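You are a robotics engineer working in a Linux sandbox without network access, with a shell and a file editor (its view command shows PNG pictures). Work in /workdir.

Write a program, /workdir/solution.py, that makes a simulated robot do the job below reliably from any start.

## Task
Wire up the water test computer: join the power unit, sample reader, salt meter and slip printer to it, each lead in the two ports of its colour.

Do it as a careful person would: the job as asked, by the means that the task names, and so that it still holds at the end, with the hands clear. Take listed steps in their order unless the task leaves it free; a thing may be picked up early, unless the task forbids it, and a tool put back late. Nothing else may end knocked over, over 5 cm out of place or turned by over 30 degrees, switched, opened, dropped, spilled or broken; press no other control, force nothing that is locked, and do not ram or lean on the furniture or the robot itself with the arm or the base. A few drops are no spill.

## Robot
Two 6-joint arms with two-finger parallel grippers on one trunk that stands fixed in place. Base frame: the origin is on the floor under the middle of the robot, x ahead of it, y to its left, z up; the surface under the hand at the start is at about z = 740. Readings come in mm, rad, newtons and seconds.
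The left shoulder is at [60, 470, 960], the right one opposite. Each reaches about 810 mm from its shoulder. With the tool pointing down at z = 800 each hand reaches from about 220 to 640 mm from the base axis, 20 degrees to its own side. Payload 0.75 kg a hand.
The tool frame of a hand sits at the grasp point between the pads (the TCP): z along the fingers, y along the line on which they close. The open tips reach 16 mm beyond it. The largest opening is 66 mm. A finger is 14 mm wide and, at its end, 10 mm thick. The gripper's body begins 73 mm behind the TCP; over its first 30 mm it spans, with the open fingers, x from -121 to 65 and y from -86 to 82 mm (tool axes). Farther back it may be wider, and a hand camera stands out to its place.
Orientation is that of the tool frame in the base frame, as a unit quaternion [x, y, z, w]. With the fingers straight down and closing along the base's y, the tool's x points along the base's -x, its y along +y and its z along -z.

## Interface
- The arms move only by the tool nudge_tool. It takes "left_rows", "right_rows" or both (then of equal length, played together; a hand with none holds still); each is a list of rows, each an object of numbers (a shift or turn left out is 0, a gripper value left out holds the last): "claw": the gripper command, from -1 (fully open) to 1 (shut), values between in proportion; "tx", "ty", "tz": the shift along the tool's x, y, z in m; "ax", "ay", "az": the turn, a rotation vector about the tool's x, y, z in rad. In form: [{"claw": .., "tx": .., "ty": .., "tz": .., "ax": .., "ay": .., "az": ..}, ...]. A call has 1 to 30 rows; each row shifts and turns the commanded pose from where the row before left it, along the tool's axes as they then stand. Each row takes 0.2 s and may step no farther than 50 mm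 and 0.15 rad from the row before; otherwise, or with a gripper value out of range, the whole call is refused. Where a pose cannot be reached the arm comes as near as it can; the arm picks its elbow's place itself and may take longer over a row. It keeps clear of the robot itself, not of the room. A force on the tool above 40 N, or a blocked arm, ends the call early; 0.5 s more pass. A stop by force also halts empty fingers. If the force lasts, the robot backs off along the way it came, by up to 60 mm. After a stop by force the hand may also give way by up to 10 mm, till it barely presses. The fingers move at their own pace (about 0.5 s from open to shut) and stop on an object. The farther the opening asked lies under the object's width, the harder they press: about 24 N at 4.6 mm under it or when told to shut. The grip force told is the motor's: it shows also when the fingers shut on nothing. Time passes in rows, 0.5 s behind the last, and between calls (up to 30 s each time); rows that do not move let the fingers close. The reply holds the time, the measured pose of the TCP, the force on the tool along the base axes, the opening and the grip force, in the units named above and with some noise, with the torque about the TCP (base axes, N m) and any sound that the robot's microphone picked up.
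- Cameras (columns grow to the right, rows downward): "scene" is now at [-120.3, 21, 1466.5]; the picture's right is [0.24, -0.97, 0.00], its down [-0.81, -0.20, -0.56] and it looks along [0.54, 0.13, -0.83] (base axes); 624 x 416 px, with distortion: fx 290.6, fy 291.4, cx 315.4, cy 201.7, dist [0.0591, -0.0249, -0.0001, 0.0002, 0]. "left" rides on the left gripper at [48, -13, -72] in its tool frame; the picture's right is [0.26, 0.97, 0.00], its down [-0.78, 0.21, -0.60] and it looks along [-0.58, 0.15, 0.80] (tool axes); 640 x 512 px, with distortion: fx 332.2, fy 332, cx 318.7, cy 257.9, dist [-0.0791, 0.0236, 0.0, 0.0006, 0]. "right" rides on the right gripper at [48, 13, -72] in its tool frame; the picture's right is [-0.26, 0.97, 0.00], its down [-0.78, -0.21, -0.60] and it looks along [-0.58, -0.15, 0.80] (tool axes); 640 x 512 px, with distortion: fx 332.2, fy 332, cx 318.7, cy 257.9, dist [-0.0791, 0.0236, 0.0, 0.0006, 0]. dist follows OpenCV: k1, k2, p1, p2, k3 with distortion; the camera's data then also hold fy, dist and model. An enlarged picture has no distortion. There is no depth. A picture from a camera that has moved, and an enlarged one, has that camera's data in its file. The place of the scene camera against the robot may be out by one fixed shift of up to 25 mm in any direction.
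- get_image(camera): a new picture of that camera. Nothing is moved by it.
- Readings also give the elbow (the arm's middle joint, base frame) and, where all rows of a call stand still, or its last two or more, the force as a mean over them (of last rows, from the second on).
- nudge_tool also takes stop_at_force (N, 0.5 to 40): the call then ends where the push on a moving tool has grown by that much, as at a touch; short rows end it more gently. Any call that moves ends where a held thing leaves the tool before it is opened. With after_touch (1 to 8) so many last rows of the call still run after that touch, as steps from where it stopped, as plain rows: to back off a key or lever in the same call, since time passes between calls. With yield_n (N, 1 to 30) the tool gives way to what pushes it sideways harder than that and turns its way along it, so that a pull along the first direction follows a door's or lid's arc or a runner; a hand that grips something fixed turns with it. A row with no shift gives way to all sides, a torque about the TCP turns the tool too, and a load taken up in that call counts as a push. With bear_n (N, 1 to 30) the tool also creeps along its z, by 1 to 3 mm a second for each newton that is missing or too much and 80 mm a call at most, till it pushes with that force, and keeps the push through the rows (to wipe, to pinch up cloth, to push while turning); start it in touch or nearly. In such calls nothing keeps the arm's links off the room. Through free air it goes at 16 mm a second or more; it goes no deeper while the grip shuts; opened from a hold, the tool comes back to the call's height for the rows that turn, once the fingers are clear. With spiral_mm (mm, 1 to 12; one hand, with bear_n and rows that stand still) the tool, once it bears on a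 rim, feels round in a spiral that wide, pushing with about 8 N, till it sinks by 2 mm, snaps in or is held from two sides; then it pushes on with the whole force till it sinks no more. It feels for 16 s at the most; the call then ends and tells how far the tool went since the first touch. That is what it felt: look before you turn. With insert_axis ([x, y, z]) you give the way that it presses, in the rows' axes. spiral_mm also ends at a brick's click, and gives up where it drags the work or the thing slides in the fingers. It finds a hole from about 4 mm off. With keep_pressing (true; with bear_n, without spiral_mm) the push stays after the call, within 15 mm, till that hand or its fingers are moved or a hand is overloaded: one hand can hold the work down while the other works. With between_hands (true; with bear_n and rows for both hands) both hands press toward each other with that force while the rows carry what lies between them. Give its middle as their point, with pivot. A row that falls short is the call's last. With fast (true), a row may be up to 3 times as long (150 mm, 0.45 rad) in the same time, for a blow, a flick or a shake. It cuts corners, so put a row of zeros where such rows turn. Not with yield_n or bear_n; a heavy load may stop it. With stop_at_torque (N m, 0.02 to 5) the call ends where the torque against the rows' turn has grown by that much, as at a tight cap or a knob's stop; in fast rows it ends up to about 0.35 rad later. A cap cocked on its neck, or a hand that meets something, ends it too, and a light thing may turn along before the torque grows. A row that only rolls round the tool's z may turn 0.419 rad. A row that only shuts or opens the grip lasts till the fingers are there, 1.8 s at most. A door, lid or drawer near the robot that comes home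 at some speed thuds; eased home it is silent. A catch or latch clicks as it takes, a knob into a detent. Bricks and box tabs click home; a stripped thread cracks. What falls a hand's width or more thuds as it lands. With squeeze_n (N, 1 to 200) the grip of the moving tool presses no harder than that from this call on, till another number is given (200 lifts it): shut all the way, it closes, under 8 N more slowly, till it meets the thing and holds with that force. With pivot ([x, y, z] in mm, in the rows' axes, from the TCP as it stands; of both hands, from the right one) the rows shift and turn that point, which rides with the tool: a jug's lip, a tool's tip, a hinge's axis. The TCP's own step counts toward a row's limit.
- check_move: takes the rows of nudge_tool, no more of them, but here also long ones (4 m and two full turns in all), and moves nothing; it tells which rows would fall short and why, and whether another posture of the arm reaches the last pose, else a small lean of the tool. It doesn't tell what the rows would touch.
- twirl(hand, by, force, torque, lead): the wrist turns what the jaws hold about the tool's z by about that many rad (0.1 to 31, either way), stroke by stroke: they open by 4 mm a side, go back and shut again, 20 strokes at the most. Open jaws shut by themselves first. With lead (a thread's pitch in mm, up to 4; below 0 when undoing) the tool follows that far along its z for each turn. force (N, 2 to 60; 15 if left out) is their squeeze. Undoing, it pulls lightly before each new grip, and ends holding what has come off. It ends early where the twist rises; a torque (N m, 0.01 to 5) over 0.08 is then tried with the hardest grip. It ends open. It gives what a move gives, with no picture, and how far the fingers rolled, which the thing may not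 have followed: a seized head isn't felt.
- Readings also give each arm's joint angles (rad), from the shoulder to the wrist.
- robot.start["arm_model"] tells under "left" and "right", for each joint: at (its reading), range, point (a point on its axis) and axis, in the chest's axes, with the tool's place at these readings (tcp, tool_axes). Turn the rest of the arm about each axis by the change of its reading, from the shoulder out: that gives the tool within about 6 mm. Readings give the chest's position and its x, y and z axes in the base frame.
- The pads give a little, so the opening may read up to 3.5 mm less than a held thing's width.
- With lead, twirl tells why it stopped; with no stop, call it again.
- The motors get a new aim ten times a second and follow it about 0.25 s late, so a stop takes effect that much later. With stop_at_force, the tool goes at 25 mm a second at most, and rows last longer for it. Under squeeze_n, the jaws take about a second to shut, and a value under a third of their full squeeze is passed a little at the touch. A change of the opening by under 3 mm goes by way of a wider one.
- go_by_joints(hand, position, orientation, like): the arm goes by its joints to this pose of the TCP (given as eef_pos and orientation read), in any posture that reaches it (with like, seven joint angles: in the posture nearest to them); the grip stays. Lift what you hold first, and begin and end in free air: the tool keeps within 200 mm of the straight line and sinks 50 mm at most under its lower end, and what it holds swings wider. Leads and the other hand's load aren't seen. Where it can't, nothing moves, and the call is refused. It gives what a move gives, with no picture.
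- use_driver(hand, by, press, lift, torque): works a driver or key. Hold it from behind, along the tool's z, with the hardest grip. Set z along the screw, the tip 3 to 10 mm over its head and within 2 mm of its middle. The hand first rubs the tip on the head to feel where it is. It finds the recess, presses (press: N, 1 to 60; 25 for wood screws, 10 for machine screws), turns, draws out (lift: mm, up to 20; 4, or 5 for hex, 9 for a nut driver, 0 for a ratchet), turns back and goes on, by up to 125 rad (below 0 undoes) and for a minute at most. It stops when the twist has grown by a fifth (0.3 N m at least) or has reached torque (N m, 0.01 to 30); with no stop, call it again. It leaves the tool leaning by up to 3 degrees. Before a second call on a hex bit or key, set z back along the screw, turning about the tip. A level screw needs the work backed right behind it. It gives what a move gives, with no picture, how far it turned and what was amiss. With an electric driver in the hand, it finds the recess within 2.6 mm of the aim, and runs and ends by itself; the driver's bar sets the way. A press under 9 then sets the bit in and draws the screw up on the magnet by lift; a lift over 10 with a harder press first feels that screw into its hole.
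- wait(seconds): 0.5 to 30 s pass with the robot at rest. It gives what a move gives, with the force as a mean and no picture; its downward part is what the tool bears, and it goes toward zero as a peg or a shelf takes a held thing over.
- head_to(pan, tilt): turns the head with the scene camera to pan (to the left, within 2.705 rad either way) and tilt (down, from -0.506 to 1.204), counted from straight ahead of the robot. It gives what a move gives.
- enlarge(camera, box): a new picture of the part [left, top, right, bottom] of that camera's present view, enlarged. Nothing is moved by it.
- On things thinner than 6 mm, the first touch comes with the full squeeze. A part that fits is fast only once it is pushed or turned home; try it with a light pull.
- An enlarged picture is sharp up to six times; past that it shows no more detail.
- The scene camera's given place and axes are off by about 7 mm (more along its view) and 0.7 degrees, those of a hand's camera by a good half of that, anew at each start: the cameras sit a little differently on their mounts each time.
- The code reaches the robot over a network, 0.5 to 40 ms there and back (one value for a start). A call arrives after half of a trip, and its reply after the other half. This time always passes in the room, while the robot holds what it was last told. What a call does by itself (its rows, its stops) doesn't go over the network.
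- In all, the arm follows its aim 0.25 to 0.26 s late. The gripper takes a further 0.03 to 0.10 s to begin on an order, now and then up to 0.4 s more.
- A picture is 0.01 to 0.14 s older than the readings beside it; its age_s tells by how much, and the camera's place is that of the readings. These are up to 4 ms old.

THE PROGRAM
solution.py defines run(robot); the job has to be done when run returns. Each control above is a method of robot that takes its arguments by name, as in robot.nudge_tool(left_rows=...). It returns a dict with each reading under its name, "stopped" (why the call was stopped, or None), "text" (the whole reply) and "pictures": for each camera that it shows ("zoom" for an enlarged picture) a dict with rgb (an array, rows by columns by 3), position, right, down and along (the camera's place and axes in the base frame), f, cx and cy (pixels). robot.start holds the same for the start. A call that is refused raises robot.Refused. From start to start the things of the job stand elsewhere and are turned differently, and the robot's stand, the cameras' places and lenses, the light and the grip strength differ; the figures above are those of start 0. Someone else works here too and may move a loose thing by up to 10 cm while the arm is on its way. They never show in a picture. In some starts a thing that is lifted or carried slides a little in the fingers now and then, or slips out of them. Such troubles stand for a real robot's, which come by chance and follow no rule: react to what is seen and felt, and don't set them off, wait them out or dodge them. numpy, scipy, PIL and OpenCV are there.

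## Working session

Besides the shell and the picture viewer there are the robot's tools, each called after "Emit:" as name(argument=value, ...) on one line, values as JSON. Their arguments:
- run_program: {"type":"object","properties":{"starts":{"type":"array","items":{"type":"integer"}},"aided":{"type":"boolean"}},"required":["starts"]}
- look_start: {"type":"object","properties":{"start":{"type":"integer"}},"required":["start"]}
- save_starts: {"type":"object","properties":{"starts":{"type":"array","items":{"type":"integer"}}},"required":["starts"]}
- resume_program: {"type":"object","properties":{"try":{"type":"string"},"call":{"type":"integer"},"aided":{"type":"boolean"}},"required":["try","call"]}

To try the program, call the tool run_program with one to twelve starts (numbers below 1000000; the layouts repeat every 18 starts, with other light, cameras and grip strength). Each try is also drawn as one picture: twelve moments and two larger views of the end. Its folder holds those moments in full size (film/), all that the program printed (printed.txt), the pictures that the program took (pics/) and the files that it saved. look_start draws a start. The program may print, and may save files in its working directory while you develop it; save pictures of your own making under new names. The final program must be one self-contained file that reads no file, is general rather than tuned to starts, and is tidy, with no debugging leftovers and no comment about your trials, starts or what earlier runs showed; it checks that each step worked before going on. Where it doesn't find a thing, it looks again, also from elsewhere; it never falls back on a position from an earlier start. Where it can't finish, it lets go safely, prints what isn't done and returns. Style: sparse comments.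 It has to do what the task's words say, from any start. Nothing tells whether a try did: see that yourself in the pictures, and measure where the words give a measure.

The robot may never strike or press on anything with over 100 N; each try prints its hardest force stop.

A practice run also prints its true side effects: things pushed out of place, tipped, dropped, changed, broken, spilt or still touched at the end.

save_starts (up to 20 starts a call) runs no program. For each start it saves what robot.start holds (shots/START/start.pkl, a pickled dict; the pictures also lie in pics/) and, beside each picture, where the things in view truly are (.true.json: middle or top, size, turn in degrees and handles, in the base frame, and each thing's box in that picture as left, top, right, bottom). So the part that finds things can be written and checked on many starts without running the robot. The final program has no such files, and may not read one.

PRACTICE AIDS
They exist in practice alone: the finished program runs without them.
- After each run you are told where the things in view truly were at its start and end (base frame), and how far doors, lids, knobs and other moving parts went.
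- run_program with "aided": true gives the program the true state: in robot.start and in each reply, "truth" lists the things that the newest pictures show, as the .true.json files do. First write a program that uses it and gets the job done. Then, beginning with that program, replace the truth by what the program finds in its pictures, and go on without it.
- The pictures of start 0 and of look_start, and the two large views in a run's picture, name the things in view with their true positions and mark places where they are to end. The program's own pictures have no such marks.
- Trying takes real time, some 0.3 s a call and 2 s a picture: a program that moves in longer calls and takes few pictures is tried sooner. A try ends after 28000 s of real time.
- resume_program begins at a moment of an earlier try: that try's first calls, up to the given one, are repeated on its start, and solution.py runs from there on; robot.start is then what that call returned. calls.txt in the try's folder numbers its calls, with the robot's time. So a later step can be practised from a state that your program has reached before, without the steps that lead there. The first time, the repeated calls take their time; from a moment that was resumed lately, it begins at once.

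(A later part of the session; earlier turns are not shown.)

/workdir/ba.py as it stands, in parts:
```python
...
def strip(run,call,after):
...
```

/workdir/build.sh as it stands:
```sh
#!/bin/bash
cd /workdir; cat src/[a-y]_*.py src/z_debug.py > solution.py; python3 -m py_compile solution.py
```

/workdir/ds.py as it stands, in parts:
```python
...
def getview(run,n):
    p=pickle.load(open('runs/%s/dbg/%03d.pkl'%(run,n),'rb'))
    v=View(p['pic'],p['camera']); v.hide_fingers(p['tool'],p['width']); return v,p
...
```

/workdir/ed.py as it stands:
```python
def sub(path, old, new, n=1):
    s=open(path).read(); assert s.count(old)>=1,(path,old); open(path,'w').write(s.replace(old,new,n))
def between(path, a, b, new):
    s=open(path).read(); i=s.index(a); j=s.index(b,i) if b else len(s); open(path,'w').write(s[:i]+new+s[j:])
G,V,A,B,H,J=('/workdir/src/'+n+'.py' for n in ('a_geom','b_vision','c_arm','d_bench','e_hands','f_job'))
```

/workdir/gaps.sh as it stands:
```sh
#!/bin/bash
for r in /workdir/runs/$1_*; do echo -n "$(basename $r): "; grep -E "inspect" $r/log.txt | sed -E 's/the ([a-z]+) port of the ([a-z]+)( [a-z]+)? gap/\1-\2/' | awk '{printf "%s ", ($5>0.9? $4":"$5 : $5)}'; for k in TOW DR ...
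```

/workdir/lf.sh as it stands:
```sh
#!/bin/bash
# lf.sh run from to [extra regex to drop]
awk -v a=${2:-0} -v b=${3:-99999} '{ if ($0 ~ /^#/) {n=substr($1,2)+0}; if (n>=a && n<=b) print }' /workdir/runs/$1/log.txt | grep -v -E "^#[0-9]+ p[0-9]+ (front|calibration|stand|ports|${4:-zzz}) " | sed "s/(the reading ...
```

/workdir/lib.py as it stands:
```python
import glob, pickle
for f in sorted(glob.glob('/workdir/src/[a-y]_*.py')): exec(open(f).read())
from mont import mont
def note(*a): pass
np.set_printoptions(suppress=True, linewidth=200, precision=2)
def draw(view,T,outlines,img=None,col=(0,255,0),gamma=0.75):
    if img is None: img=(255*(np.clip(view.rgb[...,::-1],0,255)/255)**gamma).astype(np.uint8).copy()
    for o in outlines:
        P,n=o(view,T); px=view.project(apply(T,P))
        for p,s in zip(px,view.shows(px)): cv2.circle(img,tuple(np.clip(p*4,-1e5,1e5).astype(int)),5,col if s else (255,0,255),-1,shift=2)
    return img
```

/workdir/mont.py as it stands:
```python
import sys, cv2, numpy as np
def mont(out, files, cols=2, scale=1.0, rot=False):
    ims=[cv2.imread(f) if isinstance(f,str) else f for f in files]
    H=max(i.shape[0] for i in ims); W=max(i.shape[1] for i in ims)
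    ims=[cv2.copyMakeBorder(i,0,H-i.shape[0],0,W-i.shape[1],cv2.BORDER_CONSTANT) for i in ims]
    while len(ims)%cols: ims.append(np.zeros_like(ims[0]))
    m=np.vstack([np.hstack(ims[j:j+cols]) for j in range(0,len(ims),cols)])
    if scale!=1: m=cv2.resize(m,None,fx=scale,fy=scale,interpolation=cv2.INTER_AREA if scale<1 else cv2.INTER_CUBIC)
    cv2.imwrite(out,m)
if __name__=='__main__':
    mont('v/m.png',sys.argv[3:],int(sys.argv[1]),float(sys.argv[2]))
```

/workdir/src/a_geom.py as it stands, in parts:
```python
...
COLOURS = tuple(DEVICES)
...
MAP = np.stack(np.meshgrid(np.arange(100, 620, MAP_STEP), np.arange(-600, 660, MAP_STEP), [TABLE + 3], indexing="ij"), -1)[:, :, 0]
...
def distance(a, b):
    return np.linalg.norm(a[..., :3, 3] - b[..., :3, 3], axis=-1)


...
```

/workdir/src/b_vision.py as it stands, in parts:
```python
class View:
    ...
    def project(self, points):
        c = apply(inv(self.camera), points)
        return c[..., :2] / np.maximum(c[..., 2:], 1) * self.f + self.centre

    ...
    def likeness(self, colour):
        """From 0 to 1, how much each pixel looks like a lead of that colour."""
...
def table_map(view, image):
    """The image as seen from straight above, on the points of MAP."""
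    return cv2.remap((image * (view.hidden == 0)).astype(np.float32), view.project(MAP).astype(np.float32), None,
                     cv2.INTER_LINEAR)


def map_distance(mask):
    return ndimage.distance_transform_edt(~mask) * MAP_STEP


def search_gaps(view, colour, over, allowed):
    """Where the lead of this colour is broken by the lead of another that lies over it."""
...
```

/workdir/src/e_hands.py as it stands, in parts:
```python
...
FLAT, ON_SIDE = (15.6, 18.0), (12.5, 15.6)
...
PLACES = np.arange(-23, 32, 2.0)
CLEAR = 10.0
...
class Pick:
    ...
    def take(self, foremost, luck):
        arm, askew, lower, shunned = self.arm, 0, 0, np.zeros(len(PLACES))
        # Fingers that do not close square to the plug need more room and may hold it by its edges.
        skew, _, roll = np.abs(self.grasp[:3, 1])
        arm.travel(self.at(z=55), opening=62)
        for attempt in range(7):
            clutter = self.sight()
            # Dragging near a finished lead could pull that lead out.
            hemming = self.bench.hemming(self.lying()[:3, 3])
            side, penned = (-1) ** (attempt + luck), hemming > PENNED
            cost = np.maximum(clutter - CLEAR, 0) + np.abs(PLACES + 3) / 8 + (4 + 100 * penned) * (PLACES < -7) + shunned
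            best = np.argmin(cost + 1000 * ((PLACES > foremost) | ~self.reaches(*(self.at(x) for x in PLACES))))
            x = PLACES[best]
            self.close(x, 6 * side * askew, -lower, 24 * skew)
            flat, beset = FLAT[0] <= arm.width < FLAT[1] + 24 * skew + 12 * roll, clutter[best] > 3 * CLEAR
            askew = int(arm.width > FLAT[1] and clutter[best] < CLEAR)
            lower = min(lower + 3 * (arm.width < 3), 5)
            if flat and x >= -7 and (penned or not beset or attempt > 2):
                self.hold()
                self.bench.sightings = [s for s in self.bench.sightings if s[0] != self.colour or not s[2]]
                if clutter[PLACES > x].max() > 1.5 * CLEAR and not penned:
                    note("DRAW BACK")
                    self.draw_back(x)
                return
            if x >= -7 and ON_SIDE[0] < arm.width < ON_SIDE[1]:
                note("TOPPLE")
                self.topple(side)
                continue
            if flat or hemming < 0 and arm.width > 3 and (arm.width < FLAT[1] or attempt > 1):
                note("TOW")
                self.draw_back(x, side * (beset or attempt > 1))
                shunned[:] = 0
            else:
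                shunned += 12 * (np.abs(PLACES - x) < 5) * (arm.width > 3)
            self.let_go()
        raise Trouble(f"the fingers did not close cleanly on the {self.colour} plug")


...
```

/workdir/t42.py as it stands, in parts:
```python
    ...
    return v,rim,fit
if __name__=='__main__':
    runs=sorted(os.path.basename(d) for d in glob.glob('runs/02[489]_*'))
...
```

```bash
cd /workdir && ./build.sh; n=$(grep -n "did not close" runs/029_start68/log.txt | cut -d: -f1); sed -n "$((n-42)),$((n+22))p" runs/029_start68/log.txt | grep -v -E " (miss|loose|held|near) " | sed -E 's/the //g; s/plug2 \[[^]]*\]/p2/' | cut -c1-112
```

```text
#189 p35 seat [11.9 0.4 -1.3] [-27.8 15.7 10.7] True
#190 p35 seat [11.9 0.4 -1.3] [-26.7 14.9 10.5] True
#198 p35 plan black port of power unit <305 215 747 y15> left tilt 20.00 cost 0.09 spot None 
#200 p36 plug black 0.76 0.82 [4.8 0.9 -1.1 2.4 -0.7 -2.7]
#202 p37 p2 0.90 clutter (3, 6, 17, 27, 66, 117, 181, 222, 239, 260, 281, 296, 319, 338)
#205 p37 grip -19.00 0 17.00
#205 p37 TOW
#210 p38 plug black 0.83 0.77 [1.9 4.6 0.3 0.6 0.4 8.1]
#212 p39 p2 0.82 clutter (2, 8, 26, 70, 123, 165, 192, 208, 224, 242, 256, 266, 289, 307)
#215 p39 grip -19.00 0 17.00
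#215 p39 TOW
#220 p40 plug black 0.80 0.87 [-0.5 2.9 0.2 -0.1 -0.6 2.1]
#222 p41 p2 0.84 clutter (3, 10, 27, 59, 111, 139, 164, 182, 198, 213, 229, 237, 260, 283)
#225 p41 grip -21.00 0 16.80
#225 p41 TOW
#230 p42 plug black 0.80 0.76 [1.9 3.1 1.3 -0.9 -0.4 3.0]
#232 p43 p2 0.84 clutter (3, 18, 33, 74, 108, 123, 135, 151, 162, 183, 203, 217, 218, 244)
#235 p43 grip -19.00 0 17.10
#235 p43 TOW
#240 p44 plug black 0.76 0.73 [1.1 2.9 1.9 0.4 1.8 4.3]
#242 p45 p2 0.79 clutter (3, 4, 28, 63, 99, 107, 120, 138, 150, 158, 183, 196, 190, 207)
#245 p45 grip -17.00 0 16.90
#245 p45 TOW
#250 p46 plug black 0.76 0.61 [3.0 2.4 -1.3 0.4 -0.5 1.0]
#252 p47 p2 0.78 clutter (4, 4, 17, 28, 49, 46, 58, 77, 91, 105, 130, 154, 161, 185)
#255 p47 grip -15.00 0 16.60
#255 p47 TOW
#260 p48 plug black 0.76 0.66 [1.7 2.0 -0.8 0.5 -0.5 0.4]
#262 p49 p2 0.77 clutter (4, 4, 11, 21, 31, 33, 36, 54, 79, 95, 117, 144, 154, 173)
#265 p49 grip -15.00 0 17.20
#265 p49 TOW
Trouble: fingers did not close cleanly on black plug.
#276 p49 plan black port of power unit <298 235 747 y39> left tilt 14.00 cost 4.92 spot None 
#278 p50 register left [-1.6 -0.6 -1.3] 0.94
#280 p51 plug black 0.81 0.61 [7.5 2.7 3.4 -1.6 1.3 -0.9]
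#282 p52 p2 0.74 clutter (4, 5, 6, 6, 21, 21, 27, 40, 63, 91, 113, 142, 137, 109)
#285 p52 grip -11.00 0 16.80
#285 p52 TOW
#290 p53 plug black 0.80 0.64 [1.9 2.7 -2.0 0.9 -0.4 0.6]
#292 p54 p2 0.77 clutter (6, 6, 6, 14, 31, 31, 33, 44, 61, 76, 92, 99, 112, 83)
#295 p54 grip -11.00 0 16.80
#295 p54 TOW
#300 p55 plug black 0.80 0.67 [1.0 4.0 -0.5 -0.4 0.7 2.1]
#302 p56 p2 0.79 clutter (4, 5, 5, 9, 17, 25, 25, 37, 53, 75, 96, 108, 107, 72)
#305 p56 grip -7.00 0 16.80
#305 p56 DRAW BACK
```

```bash
cd /workdir && python3 mont.py 3 0.6 runs/029_start68/dbg/0{36,40,48}.jpg
```

```text
(no output)
```

View /workdir/v/m.png

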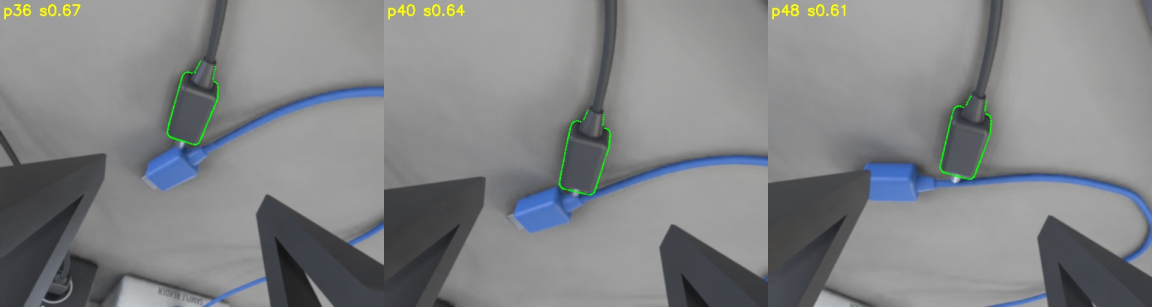

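```bash
cd /workdir && python3 - <<'E'
from ed import *
sub(H,'''        arm, askew, lower, shunned = self.arm, 0, 0, np.zeros(len(PLACES))
''','''        arm, askew, lower, towed_from, shunned = self.arm, 0, 0, None, np.zeros(len(PLACES))
''')
sub(H,'''            cost = np.maximum(clutter - CLEAR, 0) + np.abs(PLACES + 3) / 8 + (4 + 100 * penned) * (PLACES < -7) + shunned
''','''            no_tow = penned or towed_from is not None and distance(towed_from, self.plug) < 12
            cost = np.maximum(clutter - CLEAR, 0) + np.abs(PLACES + 3) / 8 + (4 + 100 * no_tow) * (PLACES < -7) + shunned
''')
sub(H,"if flat and x >= -7 and (penned or not beset or attempt > 2):","if flat and x >= -7 and (no_tow or not beset or attempt > 2):")
sub(H,'''            if x >= -7 and ON_SIDE[0]''','''            towed_from = None
            if x >= -7 and ON_SIDE[0]''')
sub(H,'''                note("TOW")
''','''                note("TOW")
                towed_from = self.plug
''')
E
./build.sh; ./lf.sh 029_start44 228 250 "miss|held|near|port" | sed -E 's/plug2 \[[^]]*\]/p2/' | cut -c1-125
```

```text
#230 p48 loose black ((0.93, <440 183 747 y-30>), (0.52, <219 200 747 y-99>), (0.50, <220 139 747 y95>))
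#230 p48 loose blue ((0.96, <324 102 747 y-30>))
#230 p48 loose red ((0.97, <392 -210 747 y-33>))
#231 p48 plan blue port of computer <324 102 747 y-30> left tilt 0.00 cost 22.17 spot <292 138 747 y18> wish
#231 p48 not moved blue port of computer 25.19
#232 p48 plan black port of power unit <440 183 747 y-30> left tilt 20.00 cost 8.73 spot None 
#234 p49 plug black 0.91 0.90 [0.3 5.8 -3.1 1.6 0.1 -7.8]
Trouble: black plug lies otherwise than it seemed.
#240 p49 loose black ((0.94, <444 188 747 y-37>), (0.52, <219 201 747 y-99>), (0.50, <220 138 747 y95>))
#240 p49 loose blue ((0.96, <324 102 747 y-30>))
#240 p49 loose red ((0.97, <392 -210 747 y-33>))
#241 p49 plan blue port of computer <324 102 747 y-30> left tilt 0.00 cost 22.17 spot <292 138 747 y18> wish
#241 p49 not moved blue port of computer 25.19
#242 p49 plan black port of power unit <444 188 747 y-37> left tilt 20.00 cost 116.00 spot None 
#244 p50 register left [-9.7 -0.1 0.3] 0.94
#246 p51 plug black 0.92 0.85 [-3.6 3.1 -1.7 4.7 -0.9 -0.1]
#248 p52 p2 0.92 clutter (0, 0, 0, 0, 0, 0, 0, 0, 0, 0, 0, 4, 5, 9)
```

Emit:
run_program(starts=[54,40,42,117,141,35])

```text
start 54: the program ran to its end; ended at 598 s after 444 calls; force stops 6, the hardest at 40 N; side effects: none; picture: runs/030_start54/film.png
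truly, at the start (base frame, mm): blue lead middle [258.0, 400.0, 743.0]; blue plug middle [399.0, 420.0, 747.0], turned -115.0 degrees; blue plug middle [335.0, 280.0, 747.0], turned -115.0 degrees; black lead middle [325.0, 88.0, 743.0]; black plug middle [395.0, 211.0, 747.0], turned -60.0 degrees; black plug middle [469.0, 77.0, 747.0], turned -66.0 degrees; yellow lead middle [286.0, 43.0, 744.0]; yellow plug middle [386.0, 149.0, 747.0], turned -75.0 degrees; yellow plug middle [424.0, -1.0, 747.0], turned -76.0 degrees; red lead middle [306.0, -227.0, 743.0]; red plug middle [431.0, -154.0, 747.0], turned -92.0 degrees; red plug middle [426.0, -308.0, 747.0], turned -92.0 degrees; salt meter middle [605.0, -172.0, 780.0], turned -90.0 degrees; test computer middle [605.0, 50.0, 877.0], turned -90.0 degrees; slip printer middle [601.0, -317.0, 805.0], turned -87.0 degrees; sample reader middle [578.0, 295.0, 791.0], turned -90.0 degrees
truly, at the end (base frame, mm): blue lead middle [400.0, 155.0, 756.0]; blue plug middle [487.0, 295.0, 780.0], turned -90.0 degrees; blue plug middle [514.0, 19.0, 780.0], turned -91.0 degrees; black lead middle [403.0, 285.0, 760.0]; black plug middle [485.0, 444.0, 780.0], turned -84.0 degrees; black plug middle [515.0, 143.0, 780.0], turned -91.0 degrees; yellow lead middle [411.0, -181.0, 758.0]; yellow plug middle [517.0, -43.0, 780.0], turned -90.0 degrees; yellow plug middle [512.0, -321.0, 780.0], turned -87.0 degrees; red lead middle [408.0, -48.0, 758.0]; red plug middle [517.0, 81.0, 780.0], turned -90.0 degrees; red plug middle [517.0, -172.0, 780.0], turned -90.0 degrees; power unit middle [575.0, 454.0, 783.0], turned -84.0 degrees; reagent tablet box middle [350.0, 740.0, 748.0], turned 7.0 degrees; sample reader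 middle [578.0, 295.0, 791.0], turned -90.0 degrees; slip printer middle [601.0, -317.0, 805.0], turned -87.0 degrees
All four leads are plugged in.

start 40: the program ran to its end; ended at 575 s after 451 calls; force stops 5, the hardest at 40 N; side effects: none; picture: runs/030_start40/film.png
truly, at the start (base frame, mm): blue lead middle [358.0, 438.0, 743.0]; blue plug middle [489.0, 494.0, 747.0], turned -100.0 degrees; blue plug middle [463.0, 342.0, 747.0], turned -100.0 degrees; black lead middle [314.0, 170.0, 743.0]; black plug middle [450.0, 213.0, 747.0], turned -105.0 degrees; black plug middle [410.0, 64.0, 747.0], turned -105.0 degrees; yellow lead middle [319.0, -53.0, 743.0]; yellow plug middle [454.0, -4.0, 747.0], turned -102.0 degrees; yellow plug middle [422.0, -154.0, 747.0], turned -102.0 degrees; red lead middle [321.0, -313.0, 743.0]; red plug middle [444.0, -237.0, 747.0], turned -90.0 degrees; red plug middle [444.0, -391.0, 747.0], turned -90.0 degrees; sample reader middle [605.0, 288.0, 791.0], turned -90.0 degrees; salt meter middle [590.0, -178.0, 780.0], turned -85.0 degrees; test computer middle [589.0, 51.0, 877.0], turned -86.0 degrees; power unit middle [605.0, 440.0, 783.0], turned -90.0 degrees
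truly, at the end (base frame, mm): blue lead middle [406.0, 152.0, 757.0]; blue plug middle [514.0, 288.0, 780.0], turned -90.0 degrees; blue plug middle [501.0, 14.0, 780.0], turned -86.0 degrees; black lead middle [409.0, 290.0, 757.0]; black plug middle [515.0, 440.0, 780.0], turned -90.0 degrees; black plug middle [492.0, 138.0, 780.0], turned -87.0 degrees; yellow lead middle [400.0, -185.0, 758.0]; yellow plug middle [507.0, -47.0, 780.0], turned -86.0 degrees; yellow plug middle [502.0, -334.0, 780.0], turned -100.0 degrees; red lead middle [394.0, -62.0, 757.0]; red plug middle [499.0, 76.0, 780.0], turned -86.0 degrees; red plug middle [502.0, -185.0, 780.0], turned -85.0 degrees; reagent tablet box middle [350.0, 740.0, 748.0], turned 7.0 degrees; slip printer middle [589.0, -349.0, 805.0], turned -100.0 degrees; power unit middle [605.0, 440.0, 783.0], turned -90.0 degrees; sample reader middle [605.0, 288.0, 791.0], turned -90.0 degrees
All four leads are plugged in.

start 42: the program ran to its end; ended at 575 s after 444 calls; force stops 8, the hardest at 40 N; side effects: none; picture: runs/030_start42/film.png
truly, at the start (base frame, mm): blue lead middle [269.0, 285.0, 744.0]; blue plug middle [389.0, 363.0, 747.0], turned -90.0 degrees; blue plug middle [389.0, 209.0, 747.0], turned -89.0 degrees; black lead middle [326.0, 200.0, 743.0]; black plug middle [464.0, 236.0, 747.0], turned -108.0 degrees; black plug middle [417.0, 90.0, 747.0], turned -108.0 degrees; yellow lead middle [332.0, -41.0, 743.0]; yellow plug middle [452.0, 41.0, 747.0], turned -88.0 degrees; yellow plug middle [457.0, -113.0, 747.0], turned -88.0 degrees; red lead middle [275.0, -259.0, 743.0]; red plug middle [396.0, -178.0, 747.0], turned -88.0 degrees; red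 plug middle [400.0, -332.0, 747.0], turned -88.0 degrees; test computer middle [590.0, 48.0, 877.0], turned -85.0 degrees; salt meter middle [582.0, -177.0, 780.0], turned -91.0 degrees
truly, at the end (base frame, mm): blue lead middle [402.0, 141.0, 757.0]; blue plug middle [507.0, 280.0, 780.0], turned -85.0 degrees; blue plug middle [503.0, 9.0, 780.0], turned -85.0 degrees; black lead middle [394.0, 263.0, 757.0]; black plug middle [499.0, 419.0, 780.0], turned -66.0 degrees; black plug middle [492.0, 133.0, 780.0], turned -86.0 degrees; yellow lead middle [394.0, -186.0, 759.0]; yellow plug middle [510.0, -52.0, 780.0], turned -84.0 degrees; yellow plug middle [492.0, -323.0, 780.0], turned -91.0 degrees; red lead middle [386.0, -57.0, 757.0]; red plug middle [500.0, 71.0, 780.0], turned -85.0 degrees; red plug middle [494.0, -176.0, 780.0], turned -91.0 degrees; reagent tablet box middle [350.0, 740.0, 748.0], turned 7.0 degrees; power unit middle [582.0, 454.0, 783.0], turned -68.0 degrees; slip printer middle [580.0, -324.0, 805.0], turned -91.0 degrees; sample reader middle [598.0, 287.0, 791.0], turned -86.0 degrees
All four leads are plugged in.

start 117: the program ran to its end; ended at 785 s after 583 calls; force stops 8, the hardest at 40 N; side effects: none; picture: runs/030_start117/film.png
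truly, at the start (base frame, mm): blue lead middle [328.0, 405.0, 743.0]; blue plug middle [430.0, 505.0, 747.0], turned -78.0 degrees; blue plug middle [461.0, 354.0, 747.0], turned -78.0 degrees; black lead middle [356.0, 121.0, 744.0]; black plug middle [422.0, 249.0, 747.0], turned -60.0 degrees; black plug middle [498.0, 116.0, 747.0], turned -61.0 degrees; yellow lead middle [373.0, 4.0, 744.0]; yellow plug middle [502.0, 67.0, 748.0], turned -97.0 degrees; yellow plug middle [486.0, -86.0, 747.0], turned -96.0 degrees; red lead middle [334.0, -246.0, 743.0]; red plug middle [444.0, -152.0, 747.0], turned -82.0 degrees; red plug middle [466.0, -305.0, 747.0], turned -82.0 degrees; salt meter middle [626.0, -123.0, 780.0], turned -89.0 degrees; test computer middle [637.0, 102.0, 877.0], turned -84.0 degrees; slip printer middle [634.0, -275.0, 805.0], turned -88.0 degrees
truly, at the end (base frame, mm): blue lead middle [446.0, 196.0, 757.0]; blue plug middle [544.0, 337.0, 780.0], turned -87.0 degrees; blue plug middle [550.0, 62.0, 780.0], turned -85.0 degrees; black lead middle [457.0, 339.0, 759.0]; black plug middle [565.0, 490.0, 780.0], turned -89.0 degrees; black plug middle [538.0, 186.0, 780.0], turned -86.0 degrees; yellow lead middle [447.0, -139.0, 759.0]; yellow plug middle [559.0, 1.0, 780.0], turned -84.0 degrees; yellow plug middle [545.0, -278.0, 780.0], turned -88.0 degrees; red lead middle [433.0, -7.0, 757.0]; red plug middle [547.0, 124.0, 780.0], turned -84.0 degrees; red plug middle [538.0, -125.0, 780.0], turned -89.0 degrees; reagent tablet box middle [400.0, 790.0, 748.0], turned 7.0 degrees; power unit middle [656.0, 491.0, 783.0], turned -90.0 degrees; sample reader middle [635.0, 341.0, 791.0], turned -87.0 degrees; slip printer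 middle [634.0, -275.0, 805.0], turned -88.0 degrees
truly, parts that move: white mailer right inner wall turns from 90 (shut) to 0 (open) degrees: 0 at the start, 0 to 0 on the way, 0 at the end
Trouble: the plug did not snap into the yellow port of the computer.
All four leads are plugged in.

start 141: the program ran to its end; ended at 936 s after 683 calls; force stops 3, the hardest at 40 N; side effects: none; picture: runs/030_start141/film.png
truly, at the start (base frame, mm): blue lead middle [248.0, 426.0, 742.0]; blue plug middle [376.0, 490.0, 747.0], turned -96.0 degrees; blue plug middle [359.0, 337.0, 747.0], turned -96.0 degrees; black lead middle [336.0, 28.0, 743.0]; black plug middle [414.0, 151.0, 747.0], turned -66.0 degrees; black plug middle [475.0, 10.0, 747.0], turned -67.0 degrees; yellow lead middle [285.0, 17.0, 744.0]; yellow plug middle [422.0, 68.0, 747.0], turned -100.0 degrees; yellow plug middle [390.0, -77.0, 747.0], turned -99.0 degrees; red lead middle [332.0, -165.0, 743.0]; red plug middle [468.0, -116.0, 747.0], turned -102.0 degrees; red plug middle [436.0, -266.0, 747.0], turned -102.0 degrees; sample reader middle [600.0, 328.0, 791.0], turned -93.0 degrees; salt meter middle [605.0, -122.0, 780.0], turned -90.0 degrees; test computer middle [597.0, 96.0, 877.0], turned -90.0 degrees
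truly, at the end (base frame, mm): blue lead middle [405.0, 200.0, 757.0]; blue plug middle [510.0, 332.0, 780.0], turned -92.0 degrees; blue plug middle [506.0, 65.0, 780.0], turned -91.0 degrees; black lead middle [454.0, 243.0, 774.0]; black plug middle [498.0, 454.0, 780.0], turned -75.0 degrees; black plug middle [497.0, 53.0, 757.0], turned -114.0 degrees; yellow lead middle [457.0, -76.0, 776.0]; yellow plug middle [508.0, 3.0, 780.0], turned -91.0 degrees; yellow plug middle [510.0, -267.0, 780.0], turned -97.0 degrees; red lead middle [417.0, -25.0, 762.0]; red plug middle [509.0, 127.0, 780.0], turned -89.0 degrees; red plug middle [517.0, -122.0, 780.0], turned -90.0 degrees; power unit middle [587.0, 472.0, 783.0], turned -79.0 degrees; reagent tablet box middle [350.0, 790.0, 748.0], turned 7.0 degrees; sample reader middle [600.0, 328.0, 791.0], turned -93.0 degrees; slip printer middle [598.0, -277.0, 805.0], turned -96.0 degrees
truly, parts that move: white mailer right inner wall turns from 90 (shut) to 0 (open) degrees: 0 at the start, 0 to 0 on the way, 0 at the end
Trouble: no yellow plug lies where it was seen.
Trouble: no yellow plug lies where it was seen.
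Trouble: no yellow plug lies where it was seen.
Not done: no plug is surely home in the black port of the computer.

start 35: the program ran to its end; ended at 488 s after 385 calls; force stops 1, the hardest at 40 N; side effects: none; picture: runs/030_start35/film.png
truly, at the start (base frame, mm): blue lead middle [276.0, 392.0, 743.0]; blue plug middle [380.0, 490.0, 747.0], turned -79.0 degrees; blue plug middle [409.0, 339.0, 747.0], turned -79.0 degrees; black lead middle [306.0, 218.0, 743.0]; black plug middle [434.0, 283.0, 747.0], turned -95.0 degrees; black plug middle [419.0, 130.0, 747.0], turned -95.0 degrees; yellow lead middle [290.0, 29.0, 744.0]; yellow plug middle [433.0, 69.0, 747.0], turned -106.0 degrees; yellow plug middle [380.0, -84.0, 748.0], turned -106.0 degrees; red lead middle [329.0, -127.0, 743.0]; red plug middle [467.0, -79.0, 747.0], turned -104.0 degrees; red plug middle [430.0, -228.0, 747.0], turned -104.0 degrees; salt meter middle [595.0, -122.0, 780.0], turned -90.0 degrees; test computer middle [600.0, 109.0, 877.0], turned -90.0 degrees; slip printer middle [596.0, -284.0, 805.0], turned -98.0 degrees; sample reader middle [578.0, 352.0, 791.0], turned -88.0 degrees
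truly, at the end (base frame, mm): blue lead middle [395.0, 212.0, 756.0]; blue plug middle [487.0, 349.0, 780.0], turned -88.0 degrees; blue plug middle [509.0, 78.0, 780.0], turned -91.0 degrees; black lead middle [411.0, 353.0, 760.0]; black plug middle [506.0, 504.0, 779.0], turned -92.0 degrees; black plug middle [509.0, 203.0, 780.0], turned -90.0 degrees; yellow lead middle [407.0, -122.0, 759.0]; yellow plug middle [511.0, 16.0, 780.0], turned -90.0 degrees; yellow plug middle [508.0, -271.0, 780.0], turned -98.0 degrees; red lead middle [402.0, 8.0, 758.0]; red plug middle [512.0, 140.0, 780.0], turned -90.0 degrees; red plug middle [507.0, -122.0, 780.0], turned -90.0 degrees; power unit middle [597.0, 501.0, 783.0], turned -92.0 degrees; sample reader middle [578.0, 352.0, 791.0], turned -88.0 degrees; reagent tablet box middle [350.0, 790.0, 748.0], turned 7.0 degrees; slip printer middle [596.0, -284.0, 805.0], turned -98.0 degrees
Trouble: the blue plug sits badly in the fingers.
All four leads are plugged in.
```

```bash
cd /workdir; ./gaps.sh 030; grep -E "plan|untangle|crossings|Trouble|pop|CAME|not moved|TOW|DRAW" runs/030_start141/log.txt | sed 's/the //g; s/ port of / /; s/ tilt / t/; s/\.00//g' | cut -c1-135; python3 sq.py 030_start141
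```

```text
030_start117: 0.60 0.60 0.50 0.60 0.20 0.32 0.50 0.30 | TOW 1 | DRAW 8 | BACK OUT 3 |  wide  10 
030_start141: yellow-computer:1.20 yellow-computer:1.10 0.60 blue-computer:1.20 0.80 blue-computer:1.10 0.60 0.30 black-power:8.30 black-power:1.30 black-power:1.40 black-power:2.40 0.70 0.60 yellow-slip:1.50 yellow-slip:1.30 0.90 | DRAW 7 | CAME OUT 1 | pop 1 
030_start35: 0.40 0.40 0.30 0.20 0.10 0.70 0.40 0.10 | DRAW 4 
030_start40: 0.40 red-computer:1.00 red-computer:1.10 0.64 0.50 0.50 0.20 0.40 0.30 0.30 | DRAW 4 
030_start42: blue-computer:1.02 blue-computer:1.10 0.40 0.70 0.60 0.80 0.30 0.60 0.70 yellow-slip:1.00 0.40 yellow-slip:1.10 | DRAW 3 | BACK OUT 1 
030_start54: 0.60 0.50 0.50 0.50 0.10 0.40 0.50 0.40 | DRAW 1 
#29 p2 plan red computer <466 -91 747 y-12> right t20 cost 11.76 spot <304 -78 747 y-18> wish
#37 p4 DRAW BACK
#48 p4 plan red computer <317 -85 747 y-3> right t14 cost 12.26 spot <304 -60 747 y-18> wish
#48 p4 not moved red computer 27.60
#49 p4 plan red salt meter <435 -238 747 y-12> right t26 cost 0.06 spot None 
#84 p12 plan blue computer <360 350 747 y-6> left t14 cost 7.94 spot <304 264 747 y0> wish
#101 p14 plan blue sample reader <376 498 747 y9> left t14 cost 1.37 spot None 
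#135 p23 crossings ((black, [409.0 -52.5 743.0]), (yellow, [299.7 110.1 743.0]))
#135 p23 untangle (black) 73.48
#136 p23 plan black power unit <414 168 747 y23> left t14 cost 7.06 spot <436 264 747 y18> wish
#152 p25 untangle (black) 61.43
#153 p25 plan black computer <476 32 747 y6> left t32 cost 0.61 spot None 
#161 p27 DRAW BACK
#187 p33 plan black power unit <431 262 747 y15> left t14 cost 0.34 spot None 
#220 p41 plan red computer <326 -62 747 y23> right t14 cost 6.70 spot <316 -6 747 y18> wish
#227 p43 DRAW BACK
#238 p43 plan yellow computer <449 179 747 y-51> left t32 cost 13.30 spot None 
#274 p51 plan yellow slip printer <363 29 747 y-72> left t14 cost 7.06 spot <412 30 747 y-18> 
#291 p53 plan yellow slip printer <415 39 747 y-42> left t14 cost 11.50 spot <412 48 747 y0> 
#308 p55 plan yellow slip printer <415 56 747 y-30> left t14 cost 16.26 spot <412 48 747 y0> 
#315 p57 DRAW BACK
#326 p57 plan yellow slip printer <416 52 747 y-24> left t14 cost 21.27 spot <388 66 747 y0> 
#333 p59 DRAW BACK
#345 p59 plan yellow slip printer <394 73 747 y-18> left t0 cost 26.99 spot <364 66 747 y0> 
#363 p61 plan yellow slip printer <368 71 747 y-27> left t20 cost 31.42 spot <340 84 747 y0> 
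#380 p63 plan blue computer <316 253 747 y-42> left t14 cost 7.84 spot None 
#387 p65 DRAW BACK
#416 p71 plan yellow slip printer <351 90 747 y-27> left t14 cost 46.89 spot <304 48 747 y-18> wish
#433 p73 plan red computer <324 -14 747 y23> left t20 cost 2.60 spot None 
#465 p81 plan yellow slip printer <315 51 747 y-42> right t20 cost 2.73 spot None 
Trouble: no yellow plug lies where it was seen.
#477 p84 plan yellow slip printer <315 51 747 y-42> right t20 cost 2 spot None 
Trouble: no yellow plug lies where it was seen.
#499 p91 plan yellow slip printer <315 51 747 y-42> right t20 cost 1.96 spot None 
Trouble: no yellow plug lies where it was seen.
#521 p98 plan yellow slip printer <303 80 747 y-45> right t14 cost 13.43 spot None 
#530 p101 DRAW BACK
#532 p101 !! ['heard: pop']
#561 p107 CAME OUT black computer
```

View /workdir/v/m.png

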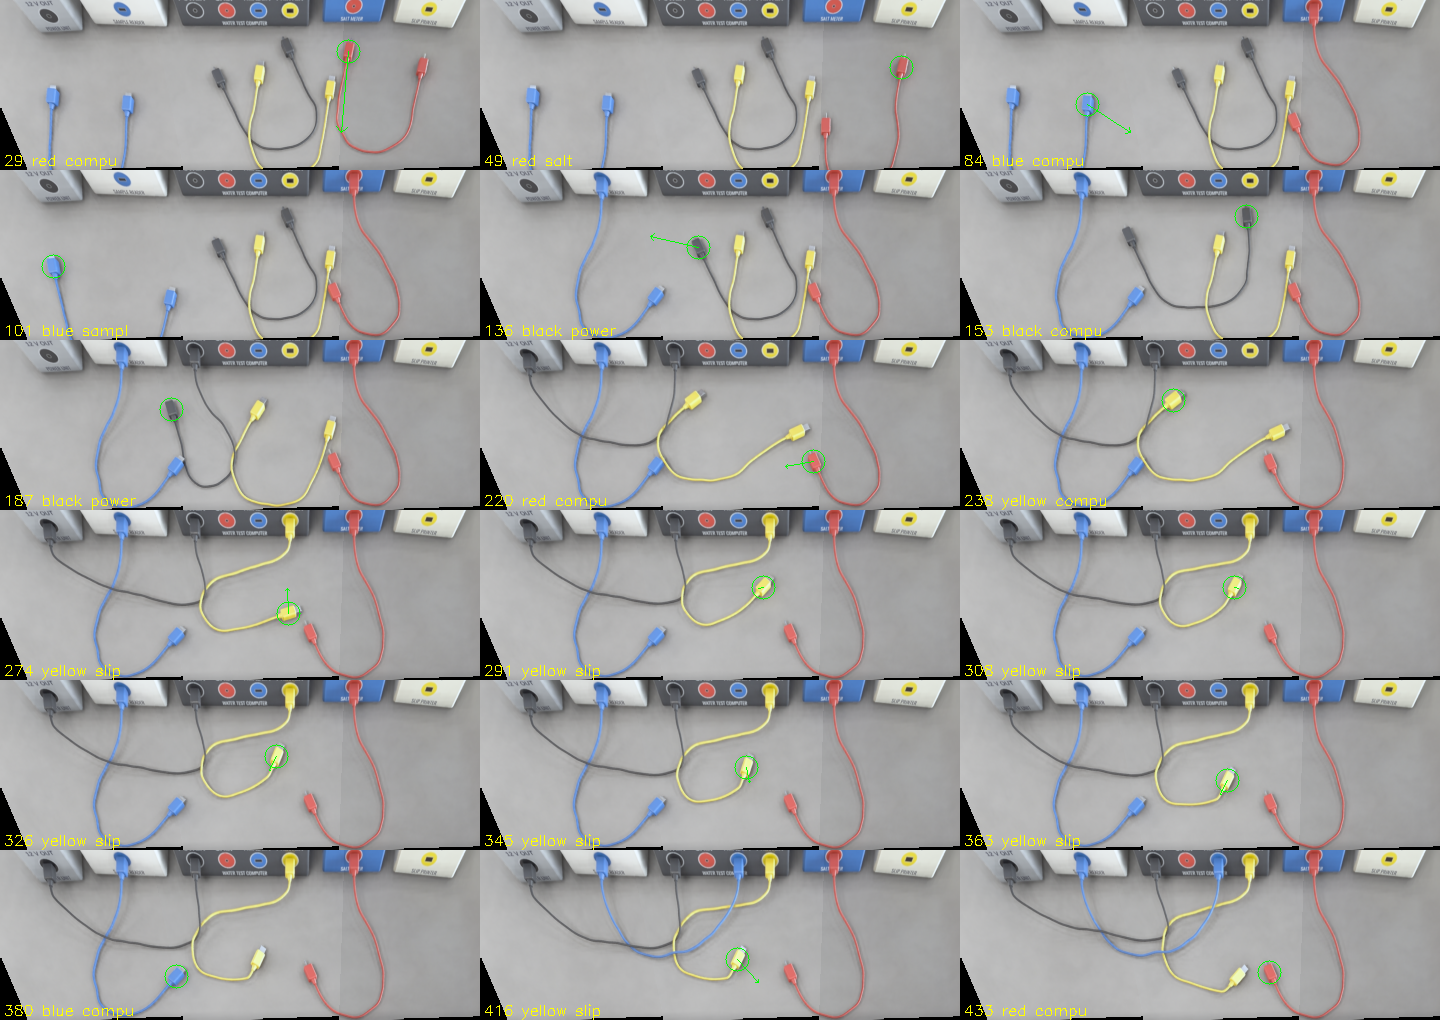

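```bash
cd /workdir && ls t*.py | tr '\n' ' '; grep -l "search_gaps" *.py; grep -c crossings runs/*/log.txt | grep -v ":0" | sed 's/runs.//; s/.log.txt//' | tr '\n' ' '; cat > t46.py <<'E'
from ds import *
import sys
v,p=getview('030_start141',23)
im=(255*(np.clip(v.rgb[...,::-1],0,255)/255)**.75).astype(np.uint8)
tm=np.dstack([table_map(v,im[...,k]) for k in range(3)]).astype(np.uint8)
tint=table_map(v,v.tint('yellow')); m=(table_map(v,v.likeness('yellow'))>.6)&(tint > 0.5 * ndimage.maximum_filter(tint, 9))
g=search_gaps(v,'yellow','black',lambda P:P[...,0]>0); print(g)
for q in g: cv2.circle(im,tuple(v.project(q).astype(int).tolist()),10,(0,0,255),1)
sl=(slice(60,280),slice(300,580))
mont('v/m.png',[im,cv2.resize(np.dstack([m*255]*3).astype(np.uint8)[sl][::-1,::-1],None,fx=2.3,fy=2.3,interpolation=cv2.INTER_NEAREST)],2,1)
E
python3 t46.py
```

```text
t1.py t10.py t11.py t12.py t13.py t14.py t15.py t16.py t17.py t18.py t19.py t2.py t20.py t21.py t22.py t23.py t24.py t25.py t25b.py t26.py t27.py t28.py t3.py t30.py t31.py t32.py t33.py t34.py t35.py t36.py t37.py t38.py t39.py t4.py t40.py t41.py t42.py t43.py t44.py t45.py t5.py t6.py t7.py t8.py t9.py test_hook.py tiles.py tmap.py cr2.py
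e5.py
e6.py
solution.py
012_start0:2 013_start7:1 013_start9:2 016_start9:2 017_start2:1 017_start33:1 018_start37:1 018_start39:1 018_start43:1 018_start48:1 020_start36:2 020_start45:2 020_start49:2 020_start50:2 020_start51:2 020_start55:2 020_start56:2 020_start57:2 020_start61:2 021_start59:2 021_start63:3 021_start69:3 021_start73:1 021_start75:2 021_start79:2 022_start80:2 022_start84:2 022_start85:5 022_start86:2 022_start87:4 022_start91:3 023_start105:1 023_start81:1 023_start90:1 023_start92:1 023_start96:2 023_start97:2 024_start107:2 024_start108:1 024_start110:1 024_start112:2 024_start123:1 024_start99:1 028_start115:2 028_start28:2 028_start29:2 028_start34:2 028_start38:1 028_start67:1 029_start109:1 029_start30:2 029_start41:2 029_start44:2 029_start68:1 029_start93:2 030_start117:1 030_start141:1 030_start35:2 030_start40:2 030_start42:2 030_start54:1 [array([413.5, -76.5, 743. ])]
```

View /workdir/v/m.png

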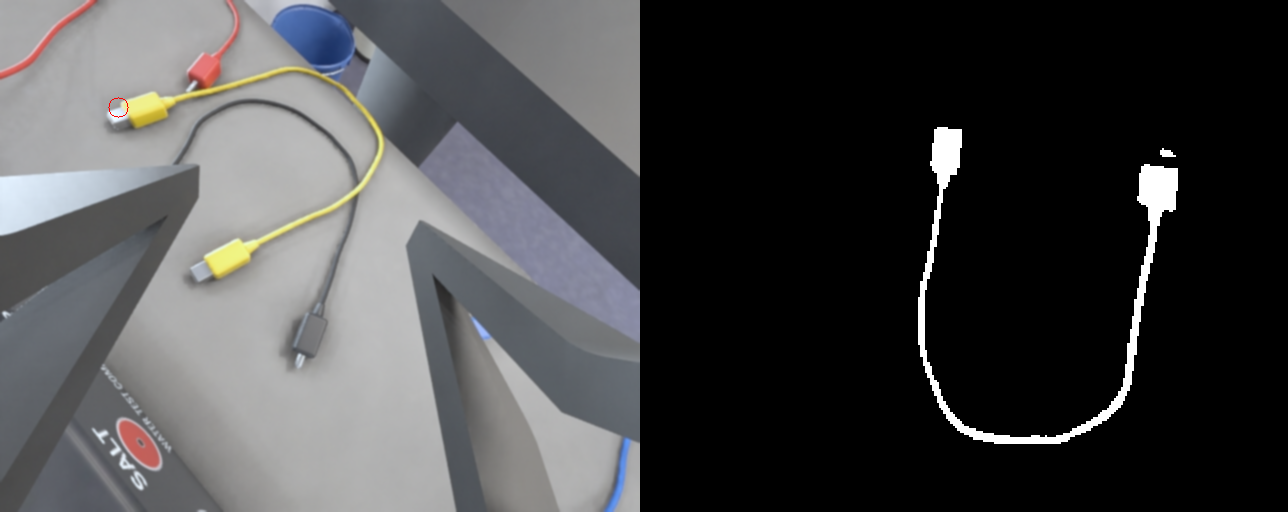

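```bash
cd /workdir && cat > t47.py <<'E'
from ds import *
import os
def cross_items():
    for d in sorted(glob.glob('runs/02[0-489]_*')+glob.glob('runs/03*')):
        for l in open(d+'/log.txt'):
            w=l.split()
            if l.startswith('#') and w[2]=='crossings': yield os.path.basename(d),int(w[1][1:]),l.split('crossings')[1].strip()
if __name__=='__main__':
  for run,n,res in cross_items():
    v,p=getview(run,n)
    tint,grey=table_map(v,v.tint('yellow')),table_map(v,v.grey)
    masks={c:table_map(v,v.likeness(c))>0.6 for c in COLOURS[1:]}
    labels,count=ndimage.label(masks.pop('yellow')&(tint>0.5*ndimage.maximum_filter(tint,9)),np.ones((3,3)))
    ks=[k for k in range(1,count+1) if np.sum(labels==k)>12]; P={k:map_distance(labels==k) for k in ks}
    clear=(map_distance(np.any([grey<1,*masks.values()],0))>4)&(grey<0.75*ndimage.maximum_filter(grey,9))&(MAP[...,0]>170)&(MAP[...,0]<500)
    o=[(int(np.sum(labels==a)),int(np.sum(labels==b)),round(float(s.min()),1)) for a,b in itertools.combinations(ks,2) if (s:=np.maximum(P[a],P[b])+100*~clear).min()<8]
    if o or res!='()': print(run[4:].replace('start',''),'L%d'%(int(run[9:])%18),re.findall('[a-z]+',res),o,end='; ')
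E
python3 t47.py | sed "s/'//g; s/yellow/Y/g; s/black/B/g"
```

```text
36 L0 [Y] []; 36 L0 [Y] []; 45 L9 [B, Y] [(818, 398, 3.4)]; 45 L9 [B, Y] [(491, 607, 4.2)]; 49 L13 [B] [(255, 345, 4.2)]; 50 L14 [B] [(279, 814, 3.0)]; 50 L14 [B] [(665, 722, 3.0)]; 51 L15 [Y, Y] []; 51 L15 [Y, Y] []; 55 L1 [B] [(355, 611, 3.4)]; 55 L1 [B] [(200, 559, 3.4)]; 57 L3 [Y] []; 57 L3 [Y] []; 63 L9 [B, Y] [(801, 347, 3.4)]; 63 L9 [Y] [(416, 400, 3.0)]; 63 L9 [Y] [(512, 460, 3.0)]; 69 L15 [Y] []; Traceback (most recent call last):
  File "/workdir/t47.py", line 10, in <module>
    v,p=getview(run,n)
        ~~~~~~~^^^^^^^
  File "/workdir/ds.py", line 5, in getview
    p=pickle.load(open('runs/%s/dbg/%03d.pkl'%(run,n),'rb'))
                  ~~~~^^^^^^^^^^^^^^^^^^^^^^^^^^^^^^^^^^^^^
FileNotFoundError: [Errno 2] No such file or directory: 'runs/021_start69/dbg/060.pkl'
```

```bash
cd /workdir && sed -i "s|if l.startswith('#') and w\[2\]=='crossings': yield|if l.startswith('#') and w[2]=='crossings' and os.path.exists(d+'/dbg/%03d.pkl'%int(w[1][1:])): yield|" t47.py && python3 t47.py | sed "s/'//g; s/yellow/Y/g; s/black/B/g" | cut -c420-; df -h . | tail -1
```

```text
[(442, 519, 3.0)]; 85 L13 [Y] [(814, 358, 5.4)]; 85 L13 [B] [(78, 322, 4.7)]; 85 L13 [B] [(64, 337, 4.2)]; 86 L14 [B] [(199, 772, 3.4)]; 86 L14 [B] [(243, 744, 3.0)]; 87 L15 [Y] []; 105 L15 [Y] []; 81 L9 [B, Y] [(879, 274, 3.4)]; 90 L0 [Y] []; 92 L2 [B] [(136, 330, 6.0)]; 108 L0 [Y] []; 110 L2 [B] [(684, 257, 4.7)]; 123 L15 [Y] []; 99 L9 [B, Y] [(783, 515, 3.4)]; 38 L2 [B] [(754, 224, 4.5)]; 67 L13 [B] [(405, 677, 5.4)]; 109 L1 [B] [(436, 666, 3.0)]; 68 L14 [B] [(225, 740, 3.4)]; 93 L3 [Y] []; 117 L9 [B, Y] [(830, 356, 3.4)]; 141 L15 [B, Y] [(1461, 18, 4.5)]; 54 L0 [Y] []; 
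/dev/vda        252G   12G   70G  14% /
```

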